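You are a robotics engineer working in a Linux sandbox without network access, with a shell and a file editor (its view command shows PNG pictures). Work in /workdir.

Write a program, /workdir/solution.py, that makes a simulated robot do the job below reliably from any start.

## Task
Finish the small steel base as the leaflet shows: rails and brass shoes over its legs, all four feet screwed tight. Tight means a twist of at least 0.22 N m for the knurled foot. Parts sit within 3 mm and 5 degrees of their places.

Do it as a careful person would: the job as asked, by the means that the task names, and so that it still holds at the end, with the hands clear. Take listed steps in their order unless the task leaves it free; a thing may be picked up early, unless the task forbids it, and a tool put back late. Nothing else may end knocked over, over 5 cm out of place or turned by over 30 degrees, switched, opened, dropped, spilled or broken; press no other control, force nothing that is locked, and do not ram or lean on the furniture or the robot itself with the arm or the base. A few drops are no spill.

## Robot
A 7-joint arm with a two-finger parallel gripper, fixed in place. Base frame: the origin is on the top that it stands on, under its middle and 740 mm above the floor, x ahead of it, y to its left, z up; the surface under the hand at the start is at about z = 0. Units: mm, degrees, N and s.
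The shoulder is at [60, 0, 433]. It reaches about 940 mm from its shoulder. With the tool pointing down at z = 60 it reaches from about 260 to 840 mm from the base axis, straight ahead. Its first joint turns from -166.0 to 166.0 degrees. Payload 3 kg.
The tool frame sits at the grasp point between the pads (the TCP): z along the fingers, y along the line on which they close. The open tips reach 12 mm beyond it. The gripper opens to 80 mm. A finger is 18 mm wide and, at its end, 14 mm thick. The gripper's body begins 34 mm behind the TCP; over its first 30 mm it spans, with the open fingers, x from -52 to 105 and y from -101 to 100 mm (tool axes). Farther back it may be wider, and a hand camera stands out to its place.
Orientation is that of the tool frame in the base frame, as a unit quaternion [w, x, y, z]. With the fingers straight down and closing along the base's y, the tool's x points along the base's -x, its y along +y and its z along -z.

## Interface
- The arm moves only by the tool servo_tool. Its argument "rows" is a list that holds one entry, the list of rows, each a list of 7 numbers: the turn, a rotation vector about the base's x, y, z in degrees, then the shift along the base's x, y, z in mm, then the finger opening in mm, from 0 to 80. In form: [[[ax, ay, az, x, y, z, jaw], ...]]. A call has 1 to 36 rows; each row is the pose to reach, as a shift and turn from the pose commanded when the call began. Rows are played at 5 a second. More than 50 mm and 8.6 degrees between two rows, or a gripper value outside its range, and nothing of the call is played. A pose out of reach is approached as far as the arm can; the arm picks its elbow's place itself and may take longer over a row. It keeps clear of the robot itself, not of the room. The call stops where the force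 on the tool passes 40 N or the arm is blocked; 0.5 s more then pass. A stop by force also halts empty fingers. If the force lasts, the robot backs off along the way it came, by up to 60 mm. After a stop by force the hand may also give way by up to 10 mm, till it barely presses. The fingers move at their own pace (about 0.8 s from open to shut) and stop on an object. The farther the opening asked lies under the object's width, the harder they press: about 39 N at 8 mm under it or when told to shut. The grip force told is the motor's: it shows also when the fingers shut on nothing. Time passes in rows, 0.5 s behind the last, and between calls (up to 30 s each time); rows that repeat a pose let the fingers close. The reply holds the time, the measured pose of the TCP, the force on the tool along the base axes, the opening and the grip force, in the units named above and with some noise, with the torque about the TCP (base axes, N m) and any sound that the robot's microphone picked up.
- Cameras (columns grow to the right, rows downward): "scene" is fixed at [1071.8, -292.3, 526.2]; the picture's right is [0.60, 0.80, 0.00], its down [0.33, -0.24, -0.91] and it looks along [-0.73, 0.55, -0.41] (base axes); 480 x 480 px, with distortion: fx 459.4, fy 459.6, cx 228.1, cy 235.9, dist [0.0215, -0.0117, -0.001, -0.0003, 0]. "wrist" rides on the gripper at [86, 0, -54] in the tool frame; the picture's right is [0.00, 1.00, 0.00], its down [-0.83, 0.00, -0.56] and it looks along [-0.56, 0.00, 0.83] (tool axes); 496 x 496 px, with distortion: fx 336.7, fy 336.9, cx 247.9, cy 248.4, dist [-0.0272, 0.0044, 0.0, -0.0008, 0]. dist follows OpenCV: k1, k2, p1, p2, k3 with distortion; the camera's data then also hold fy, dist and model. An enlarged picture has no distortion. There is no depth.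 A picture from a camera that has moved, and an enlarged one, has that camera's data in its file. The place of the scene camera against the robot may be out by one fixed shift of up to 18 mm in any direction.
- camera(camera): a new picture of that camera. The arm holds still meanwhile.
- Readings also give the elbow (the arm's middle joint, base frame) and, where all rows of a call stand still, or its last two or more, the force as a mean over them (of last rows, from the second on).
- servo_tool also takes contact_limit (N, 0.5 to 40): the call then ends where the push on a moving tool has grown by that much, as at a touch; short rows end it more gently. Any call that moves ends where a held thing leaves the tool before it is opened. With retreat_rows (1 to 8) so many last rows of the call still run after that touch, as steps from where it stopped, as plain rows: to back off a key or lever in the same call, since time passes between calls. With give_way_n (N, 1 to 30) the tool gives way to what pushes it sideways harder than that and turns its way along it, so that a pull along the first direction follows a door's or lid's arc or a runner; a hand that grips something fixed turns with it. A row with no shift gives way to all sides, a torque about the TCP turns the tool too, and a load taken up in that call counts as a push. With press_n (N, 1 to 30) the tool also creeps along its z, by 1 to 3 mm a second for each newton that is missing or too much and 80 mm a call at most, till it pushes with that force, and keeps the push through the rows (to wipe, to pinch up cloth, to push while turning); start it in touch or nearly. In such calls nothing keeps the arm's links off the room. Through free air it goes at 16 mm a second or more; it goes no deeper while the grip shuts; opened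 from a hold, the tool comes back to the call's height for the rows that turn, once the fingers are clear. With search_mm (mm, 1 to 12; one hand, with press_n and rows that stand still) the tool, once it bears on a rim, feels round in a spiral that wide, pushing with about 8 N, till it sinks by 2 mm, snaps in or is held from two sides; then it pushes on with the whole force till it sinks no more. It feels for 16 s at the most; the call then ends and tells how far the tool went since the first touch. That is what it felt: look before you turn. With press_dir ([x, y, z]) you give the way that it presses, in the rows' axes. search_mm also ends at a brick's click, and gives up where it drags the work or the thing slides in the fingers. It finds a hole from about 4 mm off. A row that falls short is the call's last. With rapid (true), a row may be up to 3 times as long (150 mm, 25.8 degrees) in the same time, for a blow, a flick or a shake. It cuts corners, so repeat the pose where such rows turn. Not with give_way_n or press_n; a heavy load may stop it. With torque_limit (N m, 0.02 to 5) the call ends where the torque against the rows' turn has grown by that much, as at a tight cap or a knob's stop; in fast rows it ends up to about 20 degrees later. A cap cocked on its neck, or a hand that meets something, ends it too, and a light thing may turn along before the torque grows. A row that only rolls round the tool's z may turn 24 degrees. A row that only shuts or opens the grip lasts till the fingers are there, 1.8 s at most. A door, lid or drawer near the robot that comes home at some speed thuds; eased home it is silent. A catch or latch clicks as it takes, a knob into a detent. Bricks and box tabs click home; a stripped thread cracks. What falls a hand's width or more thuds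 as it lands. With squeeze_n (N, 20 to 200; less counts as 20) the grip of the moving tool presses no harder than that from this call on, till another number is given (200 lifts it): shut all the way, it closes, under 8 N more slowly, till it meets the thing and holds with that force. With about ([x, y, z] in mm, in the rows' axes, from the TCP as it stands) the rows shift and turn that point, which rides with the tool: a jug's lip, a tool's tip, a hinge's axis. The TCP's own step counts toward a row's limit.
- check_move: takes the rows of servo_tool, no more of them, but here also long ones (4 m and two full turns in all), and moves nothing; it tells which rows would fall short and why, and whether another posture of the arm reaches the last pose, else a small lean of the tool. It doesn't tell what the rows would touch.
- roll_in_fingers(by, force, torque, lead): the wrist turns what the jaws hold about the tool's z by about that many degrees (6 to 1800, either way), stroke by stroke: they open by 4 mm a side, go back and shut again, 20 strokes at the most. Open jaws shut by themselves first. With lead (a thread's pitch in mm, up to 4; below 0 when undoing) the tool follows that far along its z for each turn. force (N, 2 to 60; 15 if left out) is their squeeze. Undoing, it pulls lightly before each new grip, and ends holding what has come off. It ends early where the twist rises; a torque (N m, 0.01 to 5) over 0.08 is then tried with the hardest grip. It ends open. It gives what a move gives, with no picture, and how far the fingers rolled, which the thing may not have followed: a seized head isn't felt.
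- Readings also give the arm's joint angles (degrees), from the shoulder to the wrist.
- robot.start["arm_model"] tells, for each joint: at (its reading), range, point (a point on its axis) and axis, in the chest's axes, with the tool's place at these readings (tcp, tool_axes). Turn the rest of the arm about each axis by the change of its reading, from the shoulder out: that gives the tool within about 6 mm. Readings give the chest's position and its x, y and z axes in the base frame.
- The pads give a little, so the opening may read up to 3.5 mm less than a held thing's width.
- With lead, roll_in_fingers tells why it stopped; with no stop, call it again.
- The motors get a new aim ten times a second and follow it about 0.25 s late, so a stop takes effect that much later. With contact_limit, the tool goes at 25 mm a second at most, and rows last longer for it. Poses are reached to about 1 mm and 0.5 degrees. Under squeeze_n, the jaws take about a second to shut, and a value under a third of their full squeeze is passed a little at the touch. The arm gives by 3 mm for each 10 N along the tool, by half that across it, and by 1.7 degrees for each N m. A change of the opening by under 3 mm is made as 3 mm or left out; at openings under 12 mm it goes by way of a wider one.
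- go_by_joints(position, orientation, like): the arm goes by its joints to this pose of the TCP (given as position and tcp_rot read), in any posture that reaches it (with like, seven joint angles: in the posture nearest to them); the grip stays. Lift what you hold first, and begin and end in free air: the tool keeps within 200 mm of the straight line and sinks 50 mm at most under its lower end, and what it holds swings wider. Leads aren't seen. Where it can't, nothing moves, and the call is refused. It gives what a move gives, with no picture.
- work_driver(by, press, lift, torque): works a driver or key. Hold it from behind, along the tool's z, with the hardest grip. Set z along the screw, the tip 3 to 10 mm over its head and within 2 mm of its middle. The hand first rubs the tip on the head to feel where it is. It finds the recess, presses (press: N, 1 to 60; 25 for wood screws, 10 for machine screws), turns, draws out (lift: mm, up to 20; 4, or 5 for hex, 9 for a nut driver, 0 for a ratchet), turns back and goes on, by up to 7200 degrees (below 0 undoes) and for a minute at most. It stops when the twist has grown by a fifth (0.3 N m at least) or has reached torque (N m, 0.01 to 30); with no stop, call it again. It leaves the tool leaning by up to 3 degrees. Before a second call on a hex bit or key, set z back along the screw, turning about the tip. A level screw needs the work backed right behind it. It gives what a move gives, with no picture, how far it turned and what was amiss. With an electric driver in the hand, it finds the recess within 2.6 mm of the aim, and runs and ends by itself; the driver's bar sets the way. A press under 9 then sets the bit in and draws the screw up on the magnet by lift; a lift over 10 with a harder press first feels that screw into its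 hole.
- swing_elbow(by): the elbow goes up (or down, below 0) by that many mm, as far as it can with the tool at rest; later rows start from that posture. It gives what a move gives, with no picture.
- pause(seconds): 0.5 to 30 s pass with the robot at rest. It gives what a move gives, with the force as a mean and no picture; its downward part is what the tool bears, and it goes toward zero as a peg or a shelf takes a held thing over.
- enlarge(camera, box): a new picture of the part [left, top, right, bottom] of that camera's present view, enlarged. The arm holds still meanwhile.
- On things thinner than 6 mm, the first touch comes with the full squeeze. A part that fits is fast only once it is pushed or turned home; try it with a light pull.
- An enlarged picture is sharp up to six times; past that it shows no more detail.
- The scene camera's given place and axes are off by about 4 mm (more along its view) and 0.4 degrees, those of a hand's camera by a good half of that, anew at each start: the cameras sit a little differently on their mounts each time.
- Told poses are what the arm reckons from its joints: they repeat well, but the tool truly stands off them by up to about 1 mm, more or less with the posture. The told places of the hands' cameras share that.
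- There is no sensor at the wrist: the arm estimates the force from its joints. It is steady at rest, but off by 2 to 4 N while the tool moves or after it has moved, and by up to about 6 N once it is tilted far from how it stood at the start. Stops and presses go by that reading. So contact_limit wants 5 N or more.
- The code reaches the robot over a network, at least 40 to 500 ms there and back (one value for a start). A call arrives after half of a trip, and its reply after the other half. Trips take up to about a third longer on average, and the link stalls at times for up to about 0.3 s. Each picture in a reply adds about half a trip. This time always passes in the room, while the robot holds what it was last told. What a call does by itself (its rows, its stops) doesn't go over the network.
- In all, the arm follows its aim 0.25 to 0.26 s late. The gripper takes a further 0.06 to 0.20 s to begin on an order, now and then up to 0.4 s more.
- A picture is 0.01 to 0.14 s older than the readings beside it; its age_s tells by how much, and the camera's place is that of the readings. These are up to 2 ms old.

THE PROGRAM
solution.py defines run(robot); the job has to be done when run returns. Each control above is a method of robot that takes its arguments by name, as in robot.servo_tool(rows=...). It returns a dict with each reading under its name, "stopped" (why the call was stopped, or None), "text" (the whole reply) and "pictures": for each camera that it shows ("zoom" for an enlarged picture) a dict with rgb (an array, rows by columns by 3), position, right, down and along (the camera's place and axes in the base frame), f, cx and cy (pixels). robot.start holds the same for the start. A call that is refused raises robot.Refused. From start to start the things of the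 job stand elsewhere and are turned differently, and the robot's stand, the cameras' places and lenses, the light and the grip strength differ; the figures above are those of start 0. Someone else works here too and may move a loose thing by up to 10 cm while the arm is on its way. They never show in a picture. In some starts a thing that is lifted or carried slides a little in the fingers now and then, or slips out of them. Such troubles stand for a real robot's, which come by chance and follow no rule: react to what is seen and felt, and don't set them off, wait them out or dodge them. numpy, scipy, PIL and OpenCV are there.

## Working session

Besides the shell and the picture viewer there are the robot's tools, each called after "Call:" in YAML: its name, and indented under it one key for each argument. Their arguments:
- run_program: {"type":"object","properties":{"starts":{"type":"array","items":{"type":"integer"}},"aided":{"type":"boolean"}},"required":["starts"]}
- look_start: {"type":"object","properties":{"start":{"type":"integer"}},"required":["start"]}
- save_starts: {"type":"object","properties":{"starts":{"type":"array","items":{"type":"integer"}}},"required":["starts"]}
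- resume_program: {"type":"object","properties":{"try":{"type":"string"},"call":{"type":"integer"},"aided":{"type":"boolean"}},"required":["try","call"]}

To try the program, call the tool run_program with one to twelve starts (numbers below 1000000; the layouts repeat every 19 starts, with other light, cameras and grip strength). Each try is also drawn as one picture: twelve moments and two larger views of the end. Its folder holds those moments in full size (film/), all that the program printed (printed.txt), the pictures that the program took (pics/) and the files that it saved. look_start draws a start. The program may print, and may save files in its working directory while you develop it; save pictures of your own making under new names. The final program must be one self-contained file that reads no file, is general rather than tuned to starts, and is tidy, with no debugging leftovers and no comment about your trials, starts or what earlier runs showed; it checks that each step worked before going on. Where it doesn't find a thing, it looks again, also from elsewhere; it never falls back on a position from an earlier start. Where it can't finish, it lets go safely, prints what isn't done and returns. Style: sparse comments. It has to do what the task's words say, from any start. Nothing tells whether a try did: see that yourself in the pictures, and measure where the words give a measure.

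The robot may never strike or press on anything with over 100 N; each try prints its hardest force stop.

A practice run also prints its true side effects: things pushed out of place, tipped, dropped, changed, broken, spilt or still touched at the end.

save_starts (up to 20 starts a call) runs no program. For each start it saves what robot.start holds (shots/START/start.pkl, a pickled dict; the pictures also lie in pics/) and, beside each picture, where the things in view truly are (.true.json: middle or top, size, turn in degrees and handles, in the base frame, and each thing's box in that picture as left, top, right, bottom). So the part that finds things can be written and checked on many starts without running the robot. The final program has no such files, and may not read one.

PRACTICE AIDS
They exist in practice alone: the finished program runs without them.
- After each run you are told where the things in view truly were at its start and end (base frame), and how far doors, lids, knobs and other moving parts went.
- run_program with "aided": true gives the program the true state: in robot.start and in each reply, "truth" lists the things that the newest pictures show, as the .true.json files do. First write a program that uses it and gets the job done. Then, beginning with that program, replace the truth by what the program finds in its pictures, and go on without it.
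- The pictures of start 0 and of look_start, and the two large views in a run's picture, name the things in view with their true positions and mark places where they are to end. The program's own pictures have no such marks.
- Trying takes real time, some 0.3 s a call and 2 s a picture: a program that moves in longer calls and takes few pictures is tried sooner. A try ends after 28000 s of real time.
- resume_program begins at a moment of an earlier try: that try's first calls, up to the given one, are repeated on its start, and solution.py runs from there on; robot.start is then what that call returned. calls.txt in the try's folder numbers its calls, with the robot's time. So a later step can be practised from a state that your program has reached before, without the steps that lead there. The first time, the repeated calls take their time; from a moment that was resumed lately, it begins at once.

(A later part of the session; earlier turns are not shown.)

```bash
cd /workdir; ls; ls dev; wc -l dev/p*.py
```

```text
__pycache__
dev
pics
runs
shots
solution.py
start0
a.png
b.png
b20.sh
bak17
bak21
bak22
bak23
bak25
bak27
clean.sh
dbg.py
ds.py
e.py
e1.py
e2.py
e3.py
e4.py
e5.py
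e_lib.py
ed.py
full.sh
idset.pkl
ik.py
lg.py
m_scene0.png
m_scene12.png
m_wrist0.png
m_wrist12.png
maps.py
mc.py
mc1.txt
mc2.txt
mc3.txt
mcw.py
mk.sh
mkset.py
ml.py
mont.py
mv.py
nt.sh
o.txt
o1.txt
o2.txt
off.py
off_before.txt
offall.sh
old_p1.py
old_p2.py
old_p3.py
p0_head.py
p1_vision.py
p2_arm.py
p3_room.py
p4_plan.py
p5_job.py
r1.py
r2.py
r3.py
r4.py
r5.py
r6.py
r7.py
sheet.py
sk.py
sl.py
sm.sh
sp.py
st.py
stress.py
stress.sh
t.py
tq.py
tw.py
v0.py
v1.py
v10.py
v11.py
v12.py
v13.py
v14.py
v15.py
v16.py
v17.py
v18.py
v19.py
v2.py
v20.py
v3.py
v4.py
v5.py
v6.py
v7.py
v8.py
v9.py
why.py
x0.py
x1.py
x2.py
x3.py
   120 dev/p0_head.py
   403 dev/p1_vision.py
   324 dev/p2_arm.py
   217 dev/p3_room.py
   347 dev/p4_plan.py
   522 dev/p5_job.py
  1933 total
```

```bash
cd /workdir; cat dev/p5_job.py
```

```text
# ---------------------------------------------------------------- the job

ENTRY = {LONG: 60.0, SHORT: 46.0, SHOE: 32.0, FOOT: 15.0}  # height over its slot at which a part meets the leg
EMPTY = 9.0  # shut fingers that are open less than this hold nothing
THREAD, STROKE, SQUEEZE = 6.0, 150.0, 28.0  # at this squeeze the pads slip on a foot only once it is tight


class Job:
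    def __init__(self, robot):
        self.arm = Arm(robot)
        self.setbacks = Trouble, robot.Refused, ValueError, cv2.error  # the last two: a view with nothing in it to fit
        self.eyes = Eyes(self.arm)
        self.room = Room(self.eyes)
        self.planner = Planner(self.arm, self.room)
        self.held, self.grip, self.aimed, self.tight = None, None, None, set()
        self.sides = itertools.cycle((0, 180, 20, 160))  # a second look at a part is from elsewhere
        self.early = 7  # moves left for clearing the base's surroundings before the first rail
        scene = View(robot.start["pictures"]["scene"])
        self.bench, self.front = scene.ground(120) * [1, 1, 0], scene.eye

    def go(self, pose, jaw=None, rest=4, then=()):
        """Through free air to a pose, in a posture from which the arm can go on along then."""
        arm, held = self.arm, self.held and Part(self.held.kind, self.grip.inv()).skin(14)
        route = arm.spare(pose) > -5 and self.planner.route(pose, then, max(arm.opening, jaw or 0), self.room.solids(self.held), held)
        if not route:
            raise Blocked("no free way for the hand was found")
        path, swing, onward = route
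        if swing:
            arm.play(path, jaw)
            arm.swing(*swing)
            path = onward
        arm.play(path + [pose] * rest, jaw)
        if rest > 2:
            arm.trim()

    def overlook(self, point):
        """Takes the camera high over the point, or as near to that as the arm has room. Tells whether it got there."""
        arm, (radius, way, *_) = self.arm, self.arm.polar(Pose(point))
        for radius in np.clip(radius, 340, 680) + np.arange(0, 160, 30):
            point = arm.unpolar(np.r_[radius, np.clip(way, -115, 115), np.zeros(5)]).p
            with contextlib.suppress(Blocked):
                self.go(self.eyes.post(point, bearing(point - arm.shoulder) + 180, 34, 780, 0), jaw=80)
                return True
        return False

    def survey(self, *kinds):
        """Looks over the table from one place after another till all parts of these kinds are known."""
        spots = [(0, -130), (-250, -90), (250, -90), (0, -340), (0, 30), (-330, -330), (330, -330)]
        for n, (x, y) in enumerate(spots):
            if self.overlook(self.room.base([x, y, 0])):
                self.room.scan(0.6 if n else 1.0)
                if not any(self.room.missing(kind) > 0 for kind in kinds):
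                    return

    def fix_base(self, pairs):
        """Takes the base's pose from points in its frame and where they were seen."""
        own, seen = (np.array(p) for p in zip(*pairs))
        R, a, b = self.room.base.R, own - own.mean(0), seen - seen.mean(0)
        if len(own) > 1:
            R = rz(np.degrees(np.arctan2(np.cross(a, b)[:, 2].sum(), (a * b)[:, :2].sum())))
        if np.abs(R.apply(a) - b)[:, :2].max() > 4:
            return False
        self.room.base = Pose(seen.mean(0) - R.apply(own.mean(0)), R)
        return True

    def find_base(self):
        room, before = self.room, self.room.base
        kind, z = BASE, 22
        rails = [SLOTS[k][i] for k, i in room.filled if k is LONG]
        if rails:
            edges = join(*((slot(LONG.edges[0]), LONG.edges[1]) for slot in rails))
            kind, z = Kind("base", BASE.size, edges, yaws=before.yaw + np.arange(-45, 46, 3), least=0.3, apart=40), 94
        centre = self.bench if before is None else before.p
        for shift in ((0, 0), (-110, 0), (0, 150), (0, -150), (140, 0)):
            if not self.overlook(centre + rz(bearing(centre)).apply([*shift, 0])):
                continue
            view = self.eyes.wide()
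            for pose in Plan(view, view.ground(z), 520, 2.0, STAND + view.fingers).peaks(kind)[:2]:
                backward = pose.axis(1) @ (self.front - pose.p) > 0 if before is None else pose.axis(0) @ before.axis(0) < 0
                room.base = Pose([*pose.p[:2], LEG_TOP], pose.R * rz(180 * backward))
                if room.fit_rails(self.eyes.zoom(room.base(LEGS - 40 * UP), 40)) if rails else self.fit_rings(view):
                    return
                room.base = before
        raise Trouble("the base wasn't found")

    def fit_rings(self, view):
        legs = [leg for leg in LEGS if not hidden(view.eye, self.room.base(leg)[None], view.fingers, 4)[0]]
        pairs = [(leg, self.eyes.spot(RING, self.room.base(leg), 14)) for leg in legs]
        pairs = [(leg, found[0]) for leg, found in pairs if found]
        return len(pairs) >= 3 and self.fix_base(pairs)

    def sight(self, kind, point, R, twice=True):
        """Measures a round thing with the hand turned by R: from two sides, so that errors of the camera's place cancel."""
        solids, camera = self.room.solids(self.held), self.eyes.expected(spin(R))
        held = self.held and Part(self.held.kind, self.grip.inv())
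        rim, skin, options = point + circle(kind.size[0] / 2 + 4, z=1.5, n=8)[0], held and held.skin(14), []
        for u, v in itertools.product((0, -0.3, 0.3, -0.55, 0.55), (-0.55, -0.35, -0.15, 0.05)):
            ray = camera.axes @ [u, v, 1] / norm([u, v, 1])
            for distance in (130, 160, 195, 240) if slant(-ray) < 56 else ():
                pose = Pose(point - ray * distance - camera.eye, R)
                near = fingers(self.arm.opening, pose) + (Part(held.kind, pose * held.pose).solids() if held else [])
                if (self.arm.spare(pose) > 5 and not hidden(pose.p + camera.eye, rim, near, 2).any()
                        and not hidden(pose.p + camera.eye, rim + UP * 2, solids, 0).any()
                        and self.planner.clearance([pose], self.arm.opening, solids, skin) > 15):
                    options.append((distance / 8 + slant(-ray) / 3 + 10 * abs(u), ray, pose))
                    break
        lines = []
        while options and len(lines) < 1 + twice:
            option = min(options, key=lambda o: o[0] + sum(2 * max(28 - np.degrees(norm(o[1] - r)), 0) for _, r in lines))
            options = [o for o in options if norm(o[1] - option[1]) > 0.25]
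            self.go(option[2])
            found = self.eyes.spot(kind, point, 8) or (None if lines else self.eyes.spot(kind, point, 30))
            if found:
                point = found[0]
                lines.append((found[1].eye, (point - found[1].eye) / norm(point - found[1].eye)))
        if not lines and R.apply([1, 0, 0])[2] < -0.3:
            return self.sight(kind, point, R * ry(20), twice)
        if not lines:
            raise Missing(f"the {kind.name} wasn't seen")
        across = [np.eye(3) - np.outer(ray, ray) for _, ray in lines]
        return np.linalg.solve(sum(across) + 0.001 * np.eye(3), sum(a @ eye for a, (eye, _) in zip(across, lines)) + 0.001 * point)

    def examine(self, part):
        """Looks at a fallen part from nearby: at a shoe's end, at a foot's side. From above their poses look alike."""
        solids, axis = self.room.solids(part), bearing(part.pose.axis(2)) + 90 * (part.kind is FOOT) + next(self.sides)
        views = itertools.product((0.1, 0.3), ((0, 38), (14, 22), (34, 0)), (280, 420), (0, 180), (0, 30, -30))
        for screened, (tilt, slope), distance, turn, aside in views:
            pose = self.eyes.post(part.middle, axis + turn + aside, tilt, distance, slope)
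            if hidden(pose(self.arm.camera.p), part.skin(15), solids).mean() < screened and self.planner.descend([pose], 80, solids):
                with contextlib.suppress(Blocked):
                    self.go(pose, jaw=80)
                    break
        else:
            self.overlook(part.middle)
        part = self.room.review(part)
        if part:
            part.examined = True

    def check_grip(self):
        """Looks at how the part lies in the fingers now. Tells whether it was made out."""
        part, arm = self.held, self.arm
        if arm.opening < EMPTY:
            raise Trouble(f"the {part.kind.name} isn't in the fingers")
        view = self.eyes.wide() if part.kind in RAILS else self.eyes.zoom((arm.at * self.grip.inv())([0, 0, -17]), 36)
        part.pose = arm.at * self.grip.inv()
        share, pose = fit_held(view, part.kind, part.pose, arm.at, () if part.kind in RAILS else self.room.solids(part))
        note('grip', round(share, 2), (arm.at.inv() * pose * self.grip).p, round(slant(part.pose.R.inv().apply(pose.axis(2))), 1))  # DBG
        if share > part.kind.sure - 0.04:
            part.pose, self.grip = pose, pose.inv() * arm.at
        return share > part.kind.sure - 0.04

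    def take(self, grasp):
        """Shuts the fingers on a part. Gives the tool's pose, or None where the grasp has to be planned anew."""
        arm, room, planner, part = self.arm, self.room, self.planner, grasp.part
        note('PICK', part.kind.name, part.middle.round(0), round(part.lean), 'grip', grasp.grip.p.round(0), 'tilt', round(slant(-(part.pose * grasp.grip).axis(2))), 'jaw', grasp.jaw, 'lifts', len(grasp.lifts))  # DBG
        planned = part.pose * grasp.grip
        way = planner.approach(planned)
        onward = straight(*way, *(m * planned for m in grasp.lifts))
        self.go(way[0], jaw=grasp.jaw, then=onward)
        if not arm.can_follow(onward):
            planner.refused.append(planned)
            return None
        view = self.eyes.wide()
        for other in room.loose:
            skin = other.skin(12)
            if other is not part and gap(planned(finger_skin(grasp.jaw)), other.solids()) < 12 and view.shows(skin).mean() > 0.3:
                room.locate(other, view)
        if not room.locate(part, view):
            if part.kind in RAILS:
                room.loose.remove(part)
            elif room.review(part):
                return None
            raise Trouble(f"the {part.kind.name} isn't where it was")
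        holds = planner.pinches(part) if grasp.width == PINCH else planner.holds(part)
        pose = min((hold[1] for hold in holds), key=lambda p: norm(p.p - planned.p) + angle(p.R, planned.R))
        way = planner.approach(pose)
        if planner.clearance(way[1:], grasp.jaw, room.solids(part)) < 3.8:
            note('no room')  # DBG
            return None
        if arm.feel(*way[1:], limit=7) and norm(arm.at.p - pose.p) > 2.5 and arm.feel(pose, limit=6):
            if norm(arm.at.p - pose.p) > 3:
                planner.refused.append(planned)
                arm.move(*way[-2::-1], mm=15)
                raise Trouble(f"the fingers met something on the way to the {part.kind.name}")
        arm.grip(0, squeeze_n=200)
        note('shut', arm.opening)  # DBG
        if not (grasp.width - 6 if grasp.square else EMPTY) < arm.opening < grasp.width + 2.5:
            arm.grip(grasp.jaw)
            arm.move(*way[-2::-1], mm=15)
            raise Trouble(f"the fingers missed the {part.kind.name}")
        return pose

    def pick(self, grasp):
        part, pose = grasp.part, self.take(grasp)
        if pose:
            self.held, self.grip = part, part.pose.inv() * self.arm.at
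            self.arm.move(*(m * pose for m in grasp.lifts), mm=18, deg=4, rest=2)
            if grasp.square:
                self.check_grip()
        return bool(pose)

    def tow(self, part):
        """Slides a rail to a better place. Tells whether there was a way to try."""
        arm, grasp = self.arm, self.planner.tow(part)
        pose = grasp and self.take(grasp)
        if pose:
            arm.move(*(m * pose for m in grasp.lifts), mm=8, deg=2, rest=1)
            part.pose = grasp.lifts[-1] * part.pose + UP * -2.5
            arm.grip(grasp.jaw)
            arm.move(*self.planner.approach(arm.goal)[-2::-1], mm=15)
            self.survey(part.kind)
        return bool(grasp)

    def let_go(self, jaw=0):
        self.arm.grip(max(round(self.arm.opening + 12), jaw))
        self.held = None
        self.arm.move(self.arm.goal + UP * 85, mm=18, rest=3)

    def set_down(self, *leans, **wishes):
        """Puts the held part on bare table, at the first of these leans that can be had."""
        part = self.held
        for lean, wishes in [(leans[0], wishes)] + [(lean, dict(handy=False)) for lean in (*leans, None)]:
            pose = self.planner.berth(part, self.grip, lean, **wishes)
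            if pose:
                break
        else:
            raise Trouble(f"there is no room to put the {part.kind.name} down")
        note('SET DOWN', lean, pose.p.round(0))  # DBG
        self.go(pose + UP * 60, rest=2, then=straight(pose + UP * 60, pose))
        self.arm.move(pose + UP * 18, mm=15)
        for limit in (5, 6, 8):
            if self.arm.at.p[2] > pose.p[2] + 3:
                self.arm.feel(pose + UP * -2, limit=limit)
        part.pose = pose * self.grip.inv()
        if lean == TIPPING:
            part.pose = part.kind.lying(part.middle, bearing(part.pose.axis(2)), *part.kind.rests[1])
        self.let_go(0 if part.kind in RAILS else 62)

    def sink(self, seat, entry, enough):
        """Lowers the held part to this pose, circling a little where it catches. Tells whether it got near enough."""
        arm, goal, lowest, stalls = self.arm, seat * self.grip, np.inf, 0
        while stalls < 4:
            arm.feel(goal, limit=6 if stalls < 2 else 9, mm=1.5 if self.held.kind is FOOT else 4.0)
            height = arm.at.p[2] - goal.p[2]
            note('sink', round(height, 1), (arm.at.p - goal.p)[:2])  # DBG
            if height < enough:
                return True
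            stalls, lowest, entered = 0 if height < lowest - 2.5 else stalls + 1, min(lowest, height), height < entry - 7
            if entered:
                goal = Pose([*arm.at.p[:2], goal.p[2]], goal.R)
            if stalls in (1, 3):
                centre, radius = goal + UP * (height - 1.5), 1.5 if entered else 2.8
                arm.play([centre + rz(1200 * s).apply([radius * np.sin(np.pi * s), 0, 0]) for s in np.linspace(0, 1, 34)],
                         may_stop=True)
        return False

    def marks(self, kind, i, turn, grip):
        """What can be measured to find this slot, the nearest first: its kind and its place in the base's frame."""
        if kind in RAILS:
            slot = SLOTS[kind][i] * spin(rz(turn))
            return [(RING, slot([s * (kind.size[0] / 2 - 28), 0, 0]) * [1, 1, 0]) for s in np.array([1, -1]) * np.sign(grip.axis(0)[0])]
        return [(BORE, SLOTS[SHOE][k].p) if (SHOE, k) in self.room.filled else (RING, LEGS[k])
                for k in (i, *(k for k in (3 - i, i ^ 1, i ^ 2) if (FOOT, k) not in self.room.filled))]

    def aim(self, kind, grip):
        """Chooses the slot for a part held so and, unless that was just done, measures the base there.

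        Gives the slot's number, the part's pose in it, and the nearest mark.
        """
        room, found = self.room, self.planner.seat(kind, grip, kind.size[1] + 10, self.aimed)
        if not found:
            raise Trouble(f"the {kind.name} can't be fitted as it lies in the fingers")
        i, turn = found[1]
        slot, marks = SLOTS[kind][i] * spin(rz(turn)), self.marks(kind, i, turn, grip)
        if self.aimed != (i, turn):
            (mark, own), R = marks[0], (room.base * slot * grip).R
            pairs = [(own, self.sight(mark, room.base(own), R))]
            shift = pairs[0][1] - room.base(own)
            if len(marks) > 1 and (kind in RAILS or norm(shift[:2]) > 3.5):
                pairs.append((marks[1][1], self.sight(marks[1][0], room.base(marks[1][1]) + shift, R, False)))
            note('SLOT', i, turn, [(seen - room.base(own)).round(1) for own, seen in pairs])  # DBG
            if not self.fix_base(pairs):
                raise Trouble("the legs aren't where they were")
            self.fix_base(pairs[:1])
            self.aimed = i, turn
        return i, room.base * slot, marks[0]

    def install(self):
        part, kind, arm, room = self.held, self.held.kind, self.arm, self.room
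        for attempt in range(4):
            i, seat, (mark, own) = self.aim(kind, self.grip)
            over, self.aimed = (seat + UP * (ENTRY[kind] + 28)) * self.grip, None
            self.go(over, then=straight(over, seat * self.grip))
            found = self.eyes.spot(mark, room.base(own), 6)
            note('mark', kind.name, found and (found[0] - room.base(own)).round(1))  # DBG
            if not attempt and not (found and norm(found[0] - room.base(own)) < 3):
                continue
            if not self.check_grip():
                raise Trouble(f"the {kind.name} wasn't made out in the fingers")
            if kind is FOOT:
                seat = Pose(seat.p, Rot.align_vectors([UP], [part.pose.axis(2)])[0] * part.pose.R)
            arm.move((seat + UP * (ENTRY[kind] + 5)) * self.grip, mm=5, deg=1.5, rest=2)
            note('over', (seat.inv() * arm.at * self.grip.inv()).p, round(wrap((arm.at * self.grip.inv()).yaw - seat.yaw), 2))  # DBG
            rest, enough = (THREAD - 1, 2.5) if kind is FOOT else (0.5, 4.5)
            home = self.sink(seat + UP * rest, ENTRY[kind] - rest, enough)
            if home and kind not in RAILS:
                self.check_grip()
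                note('entered', round(part.pose.p[2] - seat.p[2], 1), round(part.lean, 1))  # DBG
                home = part.pose.p[2] - seat.p[2] < 5.5 + THREAD * (kind is FOOT) and part.lean < 12
            if home:
                self.let_go()
                room.loose.remove(part)
                if kind is FOOT:
                    room.filled.add((kind, i))
                elif not self.seated(kind, i):
                    room.dropped = True
                    raise Trouble(f"the {kind.name} wasn't seen in its place")
                return
            arm.move(arm.goal + UP * (seat.p[2] + ENTRY[kind] + 25 - (arm.at * self.grip.inv()).p[2]), mm=5, rest=2)
            self.check_grip()
        raise Trouble(f"the {kind.name} didn't go onto its leg")

    def seated(self, kind, i):
        """Looks whether a part sits in this slot, and notes it."""
        there = self.foot_height(i) is not None if kind is FOOT else self.room.holds(kind, i)
        if there:
            self.room.filled.add((kind, i))
        return there

    def hand_over(self, kind, i, roll):
        return tool(bearing(self.room.slot(kind, i).p - self.arm.shoulder) + roll)

    def foot_height(self, i):
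        """Measures how far over its slot a foot stands, and the base by it. None where there is no foot."""
        slot = self.room.slot(FOOT, i)
        try:
            top = self.sight(HEAD, slot.p + UP * THREAD / 2, self.hand_over(FOOT, i, 45))
        except Missing:
            return None
        height = top[2] - slot.p[2]
        note('foot', i, top - slot.p)  # DBG
        if not -4 < height < THREAD + 9:
            return None
        self.fix_base([(SLOTS[FOOT][i].p + UP * height, top)])
        return height

    def screw(self, i):
        """Turns a foot that stands in its leg till it is down and tight."""
        arm, room, firm = self.arm, self.room, False
        for _ in range(5):
            height = self.foot_height(i)
            if height is None:
                room.filled.discard((FOOT, i))
                raise Trouble("the foot wasn't seen in its leg")
            if firm and height < 2.5:
                self.tight.add(i)
                return
            grasp = Pose(room.slot(FOOT, i).p + UP * max(height - 9.5, -3.5), self.hand_over(FOOT, i, 45))
            ends = [Pose(grasp.p - UP * s * 0.26, rz(-s * STROKE / 2) * grasp.R) for s in (-1, 1)]
            self.go(grasp + UP * 35, jaw=50, then=straight(grasp + UP * 35, grasp, *ends))
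            if arm.feel(grasp, limit=7) and arm.at.p[2] > grasp.p[2] + 3 and arm.feel(grasp, limit=7):
                raise Trouble("the fingers met something on the way to the foot")
            if firm:
                self.strokes(*ends[::-1], 4)
            firm = self.strokes(*ends, 26)
            arm.grip(50)
            arm.move(arm.goal + UP * 45, mm=15)
        raise Trouble("a foot didn't get tight")

    def strokes(self, start, end, most):
        """Turns the foot stroke by stroke, in short ones once it resists. Tells whether it kept on resisting."""
        arm, free, twists = self.arm, [], []
        for _ in range(most):
            turns = int(angle(arm.goal.R, start.R) / 22) + 1
            arm.play([arm.goal] * 2 + [blend(arm.goal, start, (t + 1) / turns) for t in range(turns)], jaw=48)
            free.append(arm.twist)
            arm.grip(0, squeeze_n=SQUEEZE)
            if not 30 < arm.opening < 40:
                raise Trouble("the fingers missed the foot")
            for k in range(0, 10, 2):
                arm.play([blend(start, end, (k + t) / 10) for t in (1, 2)])
                twists.append(arm.twist)
                if k and len(free) > 2 and np.mean(twists[-3:]) - np.mean(free) > 0.17:
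                    break
            note('stroke', round(free[-1], 2), np.array(twists[-1 - k // 2:]), arm.opening, (arm.at.p - arm.goal.p))  # DBG
            if len(twists) >= 18 and np.mean(twists[-18:]) - np.mean(free) > 0.17:
                return True
        return False

    def shift(self, part, lean=None, **wishes):
        """Puts a part elsewhere, by default lying as it does now. Tells whether there was a way to try."""
        lean = part.rest if lean is None else lean
        found = self.planner.grasp(part, False, suits=lambda grip: self.planner.berth(part, grip, lean, **wishes))
        if found and self.pick(found[1]):
            self.set_down(lean, **wishes)
            self.survey(part.kind)
        return bool(found)

    def make_way(self, parts, **wishes):
        """Moves one of the parts to where it is easier to take, or else what is in its way."""
        parts = sorted(parts, key=lambda p: norm(p.middle - self.arm.shoulder))
        for part in parts:
            if part.rest == 180 and (self.shift(part, TIPPING, **wishes) or self.shift(part, handy=False, away_from=part)):
                return
            if part.rest == 55 and self.shift(part, 0, **wishes) or part.rest < 180 and self.shift(part, **wishes):
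                return
        if any(self.tow(part) for part in parts if part.kind in RAILS):
            return
        for part in parts:
            for other in self.planner.blockers(part):
                if self.shift(other, away_from=part, handy=False) or (other.kind in RAILS and self.tow(other)):
                    return
        self.planner.refused.clear()
        for part in parts:
            part.examined = False
        raise Trouble(f"no way was found to take the {parts[0].kind.name}")

    def advance(self, kind):
        """One step towards having all parts of the kind in place."""
        if self.room.missing(kind) > 0:
            self.survey(kind)
        if not self.room.parts(kind):
            raise Trouble(f"no loose {kind.name} was found")
        fallen = next((p for p in self.room.loose if p.kind not in RAILS and p.lean > 15 and not p.examined), None)
        if fallen:
            return self.examine(fallen)
        shut_in = self.early and not self.room.filled and next(filter(self.planner.shut_in, self.room.loose), None)
        self.early = self.early - 1 if shut_in else 0
        if shut_in:
            return self.make_way([shut_in], away_from=Part(BASE, self.room.base))
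        grasps = [g for g in map(self.planner.grasp, self.room.parts(kind)) if g]
        if not grasps:
            return self.make_way(self.room.parts(kind))
        grasp = min(grasps, key=lambda g: g[0])[1]
        self.aim(kind, grasp.grip)
        if self.pick(grasp):
            self.install()

    def empty_hand(self):
        """Puts down what is still held, and raises the hand clear."""
        arm = self.arm
        arm.play([arm.goal] * 2, may_stop=True)
        if self.held and arm.opening < EMPTY:
            self.room.loose.remove(self.held)
            self.held, self.room.dropped = None, True
        if not self.held and not arm.jaw:
            arm.grip(round(arm.opening + 12))
        arm.move(arm.goal + UP * np.clip(250 - arm.goal.p[2], 0, 80 if arm.spare(arm.goal + UP * 80) > 0 else 25), mm=8, may_stop=True)
        if self.held:
            self.held.pose = arm.at * self.grip.inv()
            self.set_down(*(tilt for tilt, _ in self.held.kind.rests), handy=False)

    def recover(self, kind):
        """After trouble: empties the hand and takes stock of the base, its slots and the loose parts."""
        self.aimed = None
        self.empty_hand()
        self.find_base()
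        self.survey()
        if self.room.missing(kind) > 0:
            for i in self.room.open_slots(kind):
                self.go(Pose(self.room.slot(kind, i).p + UP * (170 if kind in RAILS else 70), self.hand_over(kind, i, 0)), jaw=80)
                self.seated(kind, i)

    def prepare(self, tries=3):
        """Finds the base, checks the hand's camera on it, and finds the parts."""
        room = self.room
        try:
            self.find_base()
            room.fixed = STAND + [Solid(*ranges, room.base * pose) for *ranges, pose in BEHIND]
            rings = sorted(room.base(LEGS), key=lambda r: abs(norm((r - self.arm.shoulder)[:2]) - 500))
            self.eyes.calibrate(rings[3 - tries], self.go)
            self.find_base()
            self.survey(*SLOTS)
        except self.setbacks as trouble:
            if tries == 1:
                raise
            print(f"{trouble}; looking again")
            self.prepare(tries - 1)

    def work(self):
        room = self.room
        self.prepare()
        note('FOUND', [(p.kind.name[:5], *p.middle.round().astype(int).tolist(), round(p.lean)) for p in room.loose])  # DBG
        for kind in SLOTS:
            troubled = False
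            for _ in range(36):
                standing = [i for k, i in room.filled if k is FOOT and i not in self.tight]
                if not standing and not room.open_slots(kind):
                    break
                try:
                    if troubled:
                        self.recover(kind)
                    troubled = False
                    if standing:
                        self.screw(standing[0])
                    elif room.open_slots(kind):
                        self.advance(kind)
                except self.setbacks as trouble:
                    print(f"{trouble}; looking again")
                    troubled = True
            if room.open_slots(kind):
                return

    def finish(self):
        try:
            self.empty_hand()
            self.go(self.arm.above(self.arm.goal, height=380), jaw=80, rest=1)
        except self.setbacks as trouble:
            print(f"while clearing the hand: {trouble}")
        left = [f"{len(self.room.open_slots(kind))} x {kind.name} not fitted" for kind in SLOTS if self.room.open_slots(kind)]
        left += [f"{4 - len(self.tight)} x foot not screwed tight"] * (len(self.tight) < 4)
        print("Not done: " + ", ".join(left) if left else "The base is finished.")


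def run(robot):
    job = Job(robot)
    try:
        job.work()
    except job.setbacks as trouble:
        print(trouble)
    finally:
        job.finish()
```

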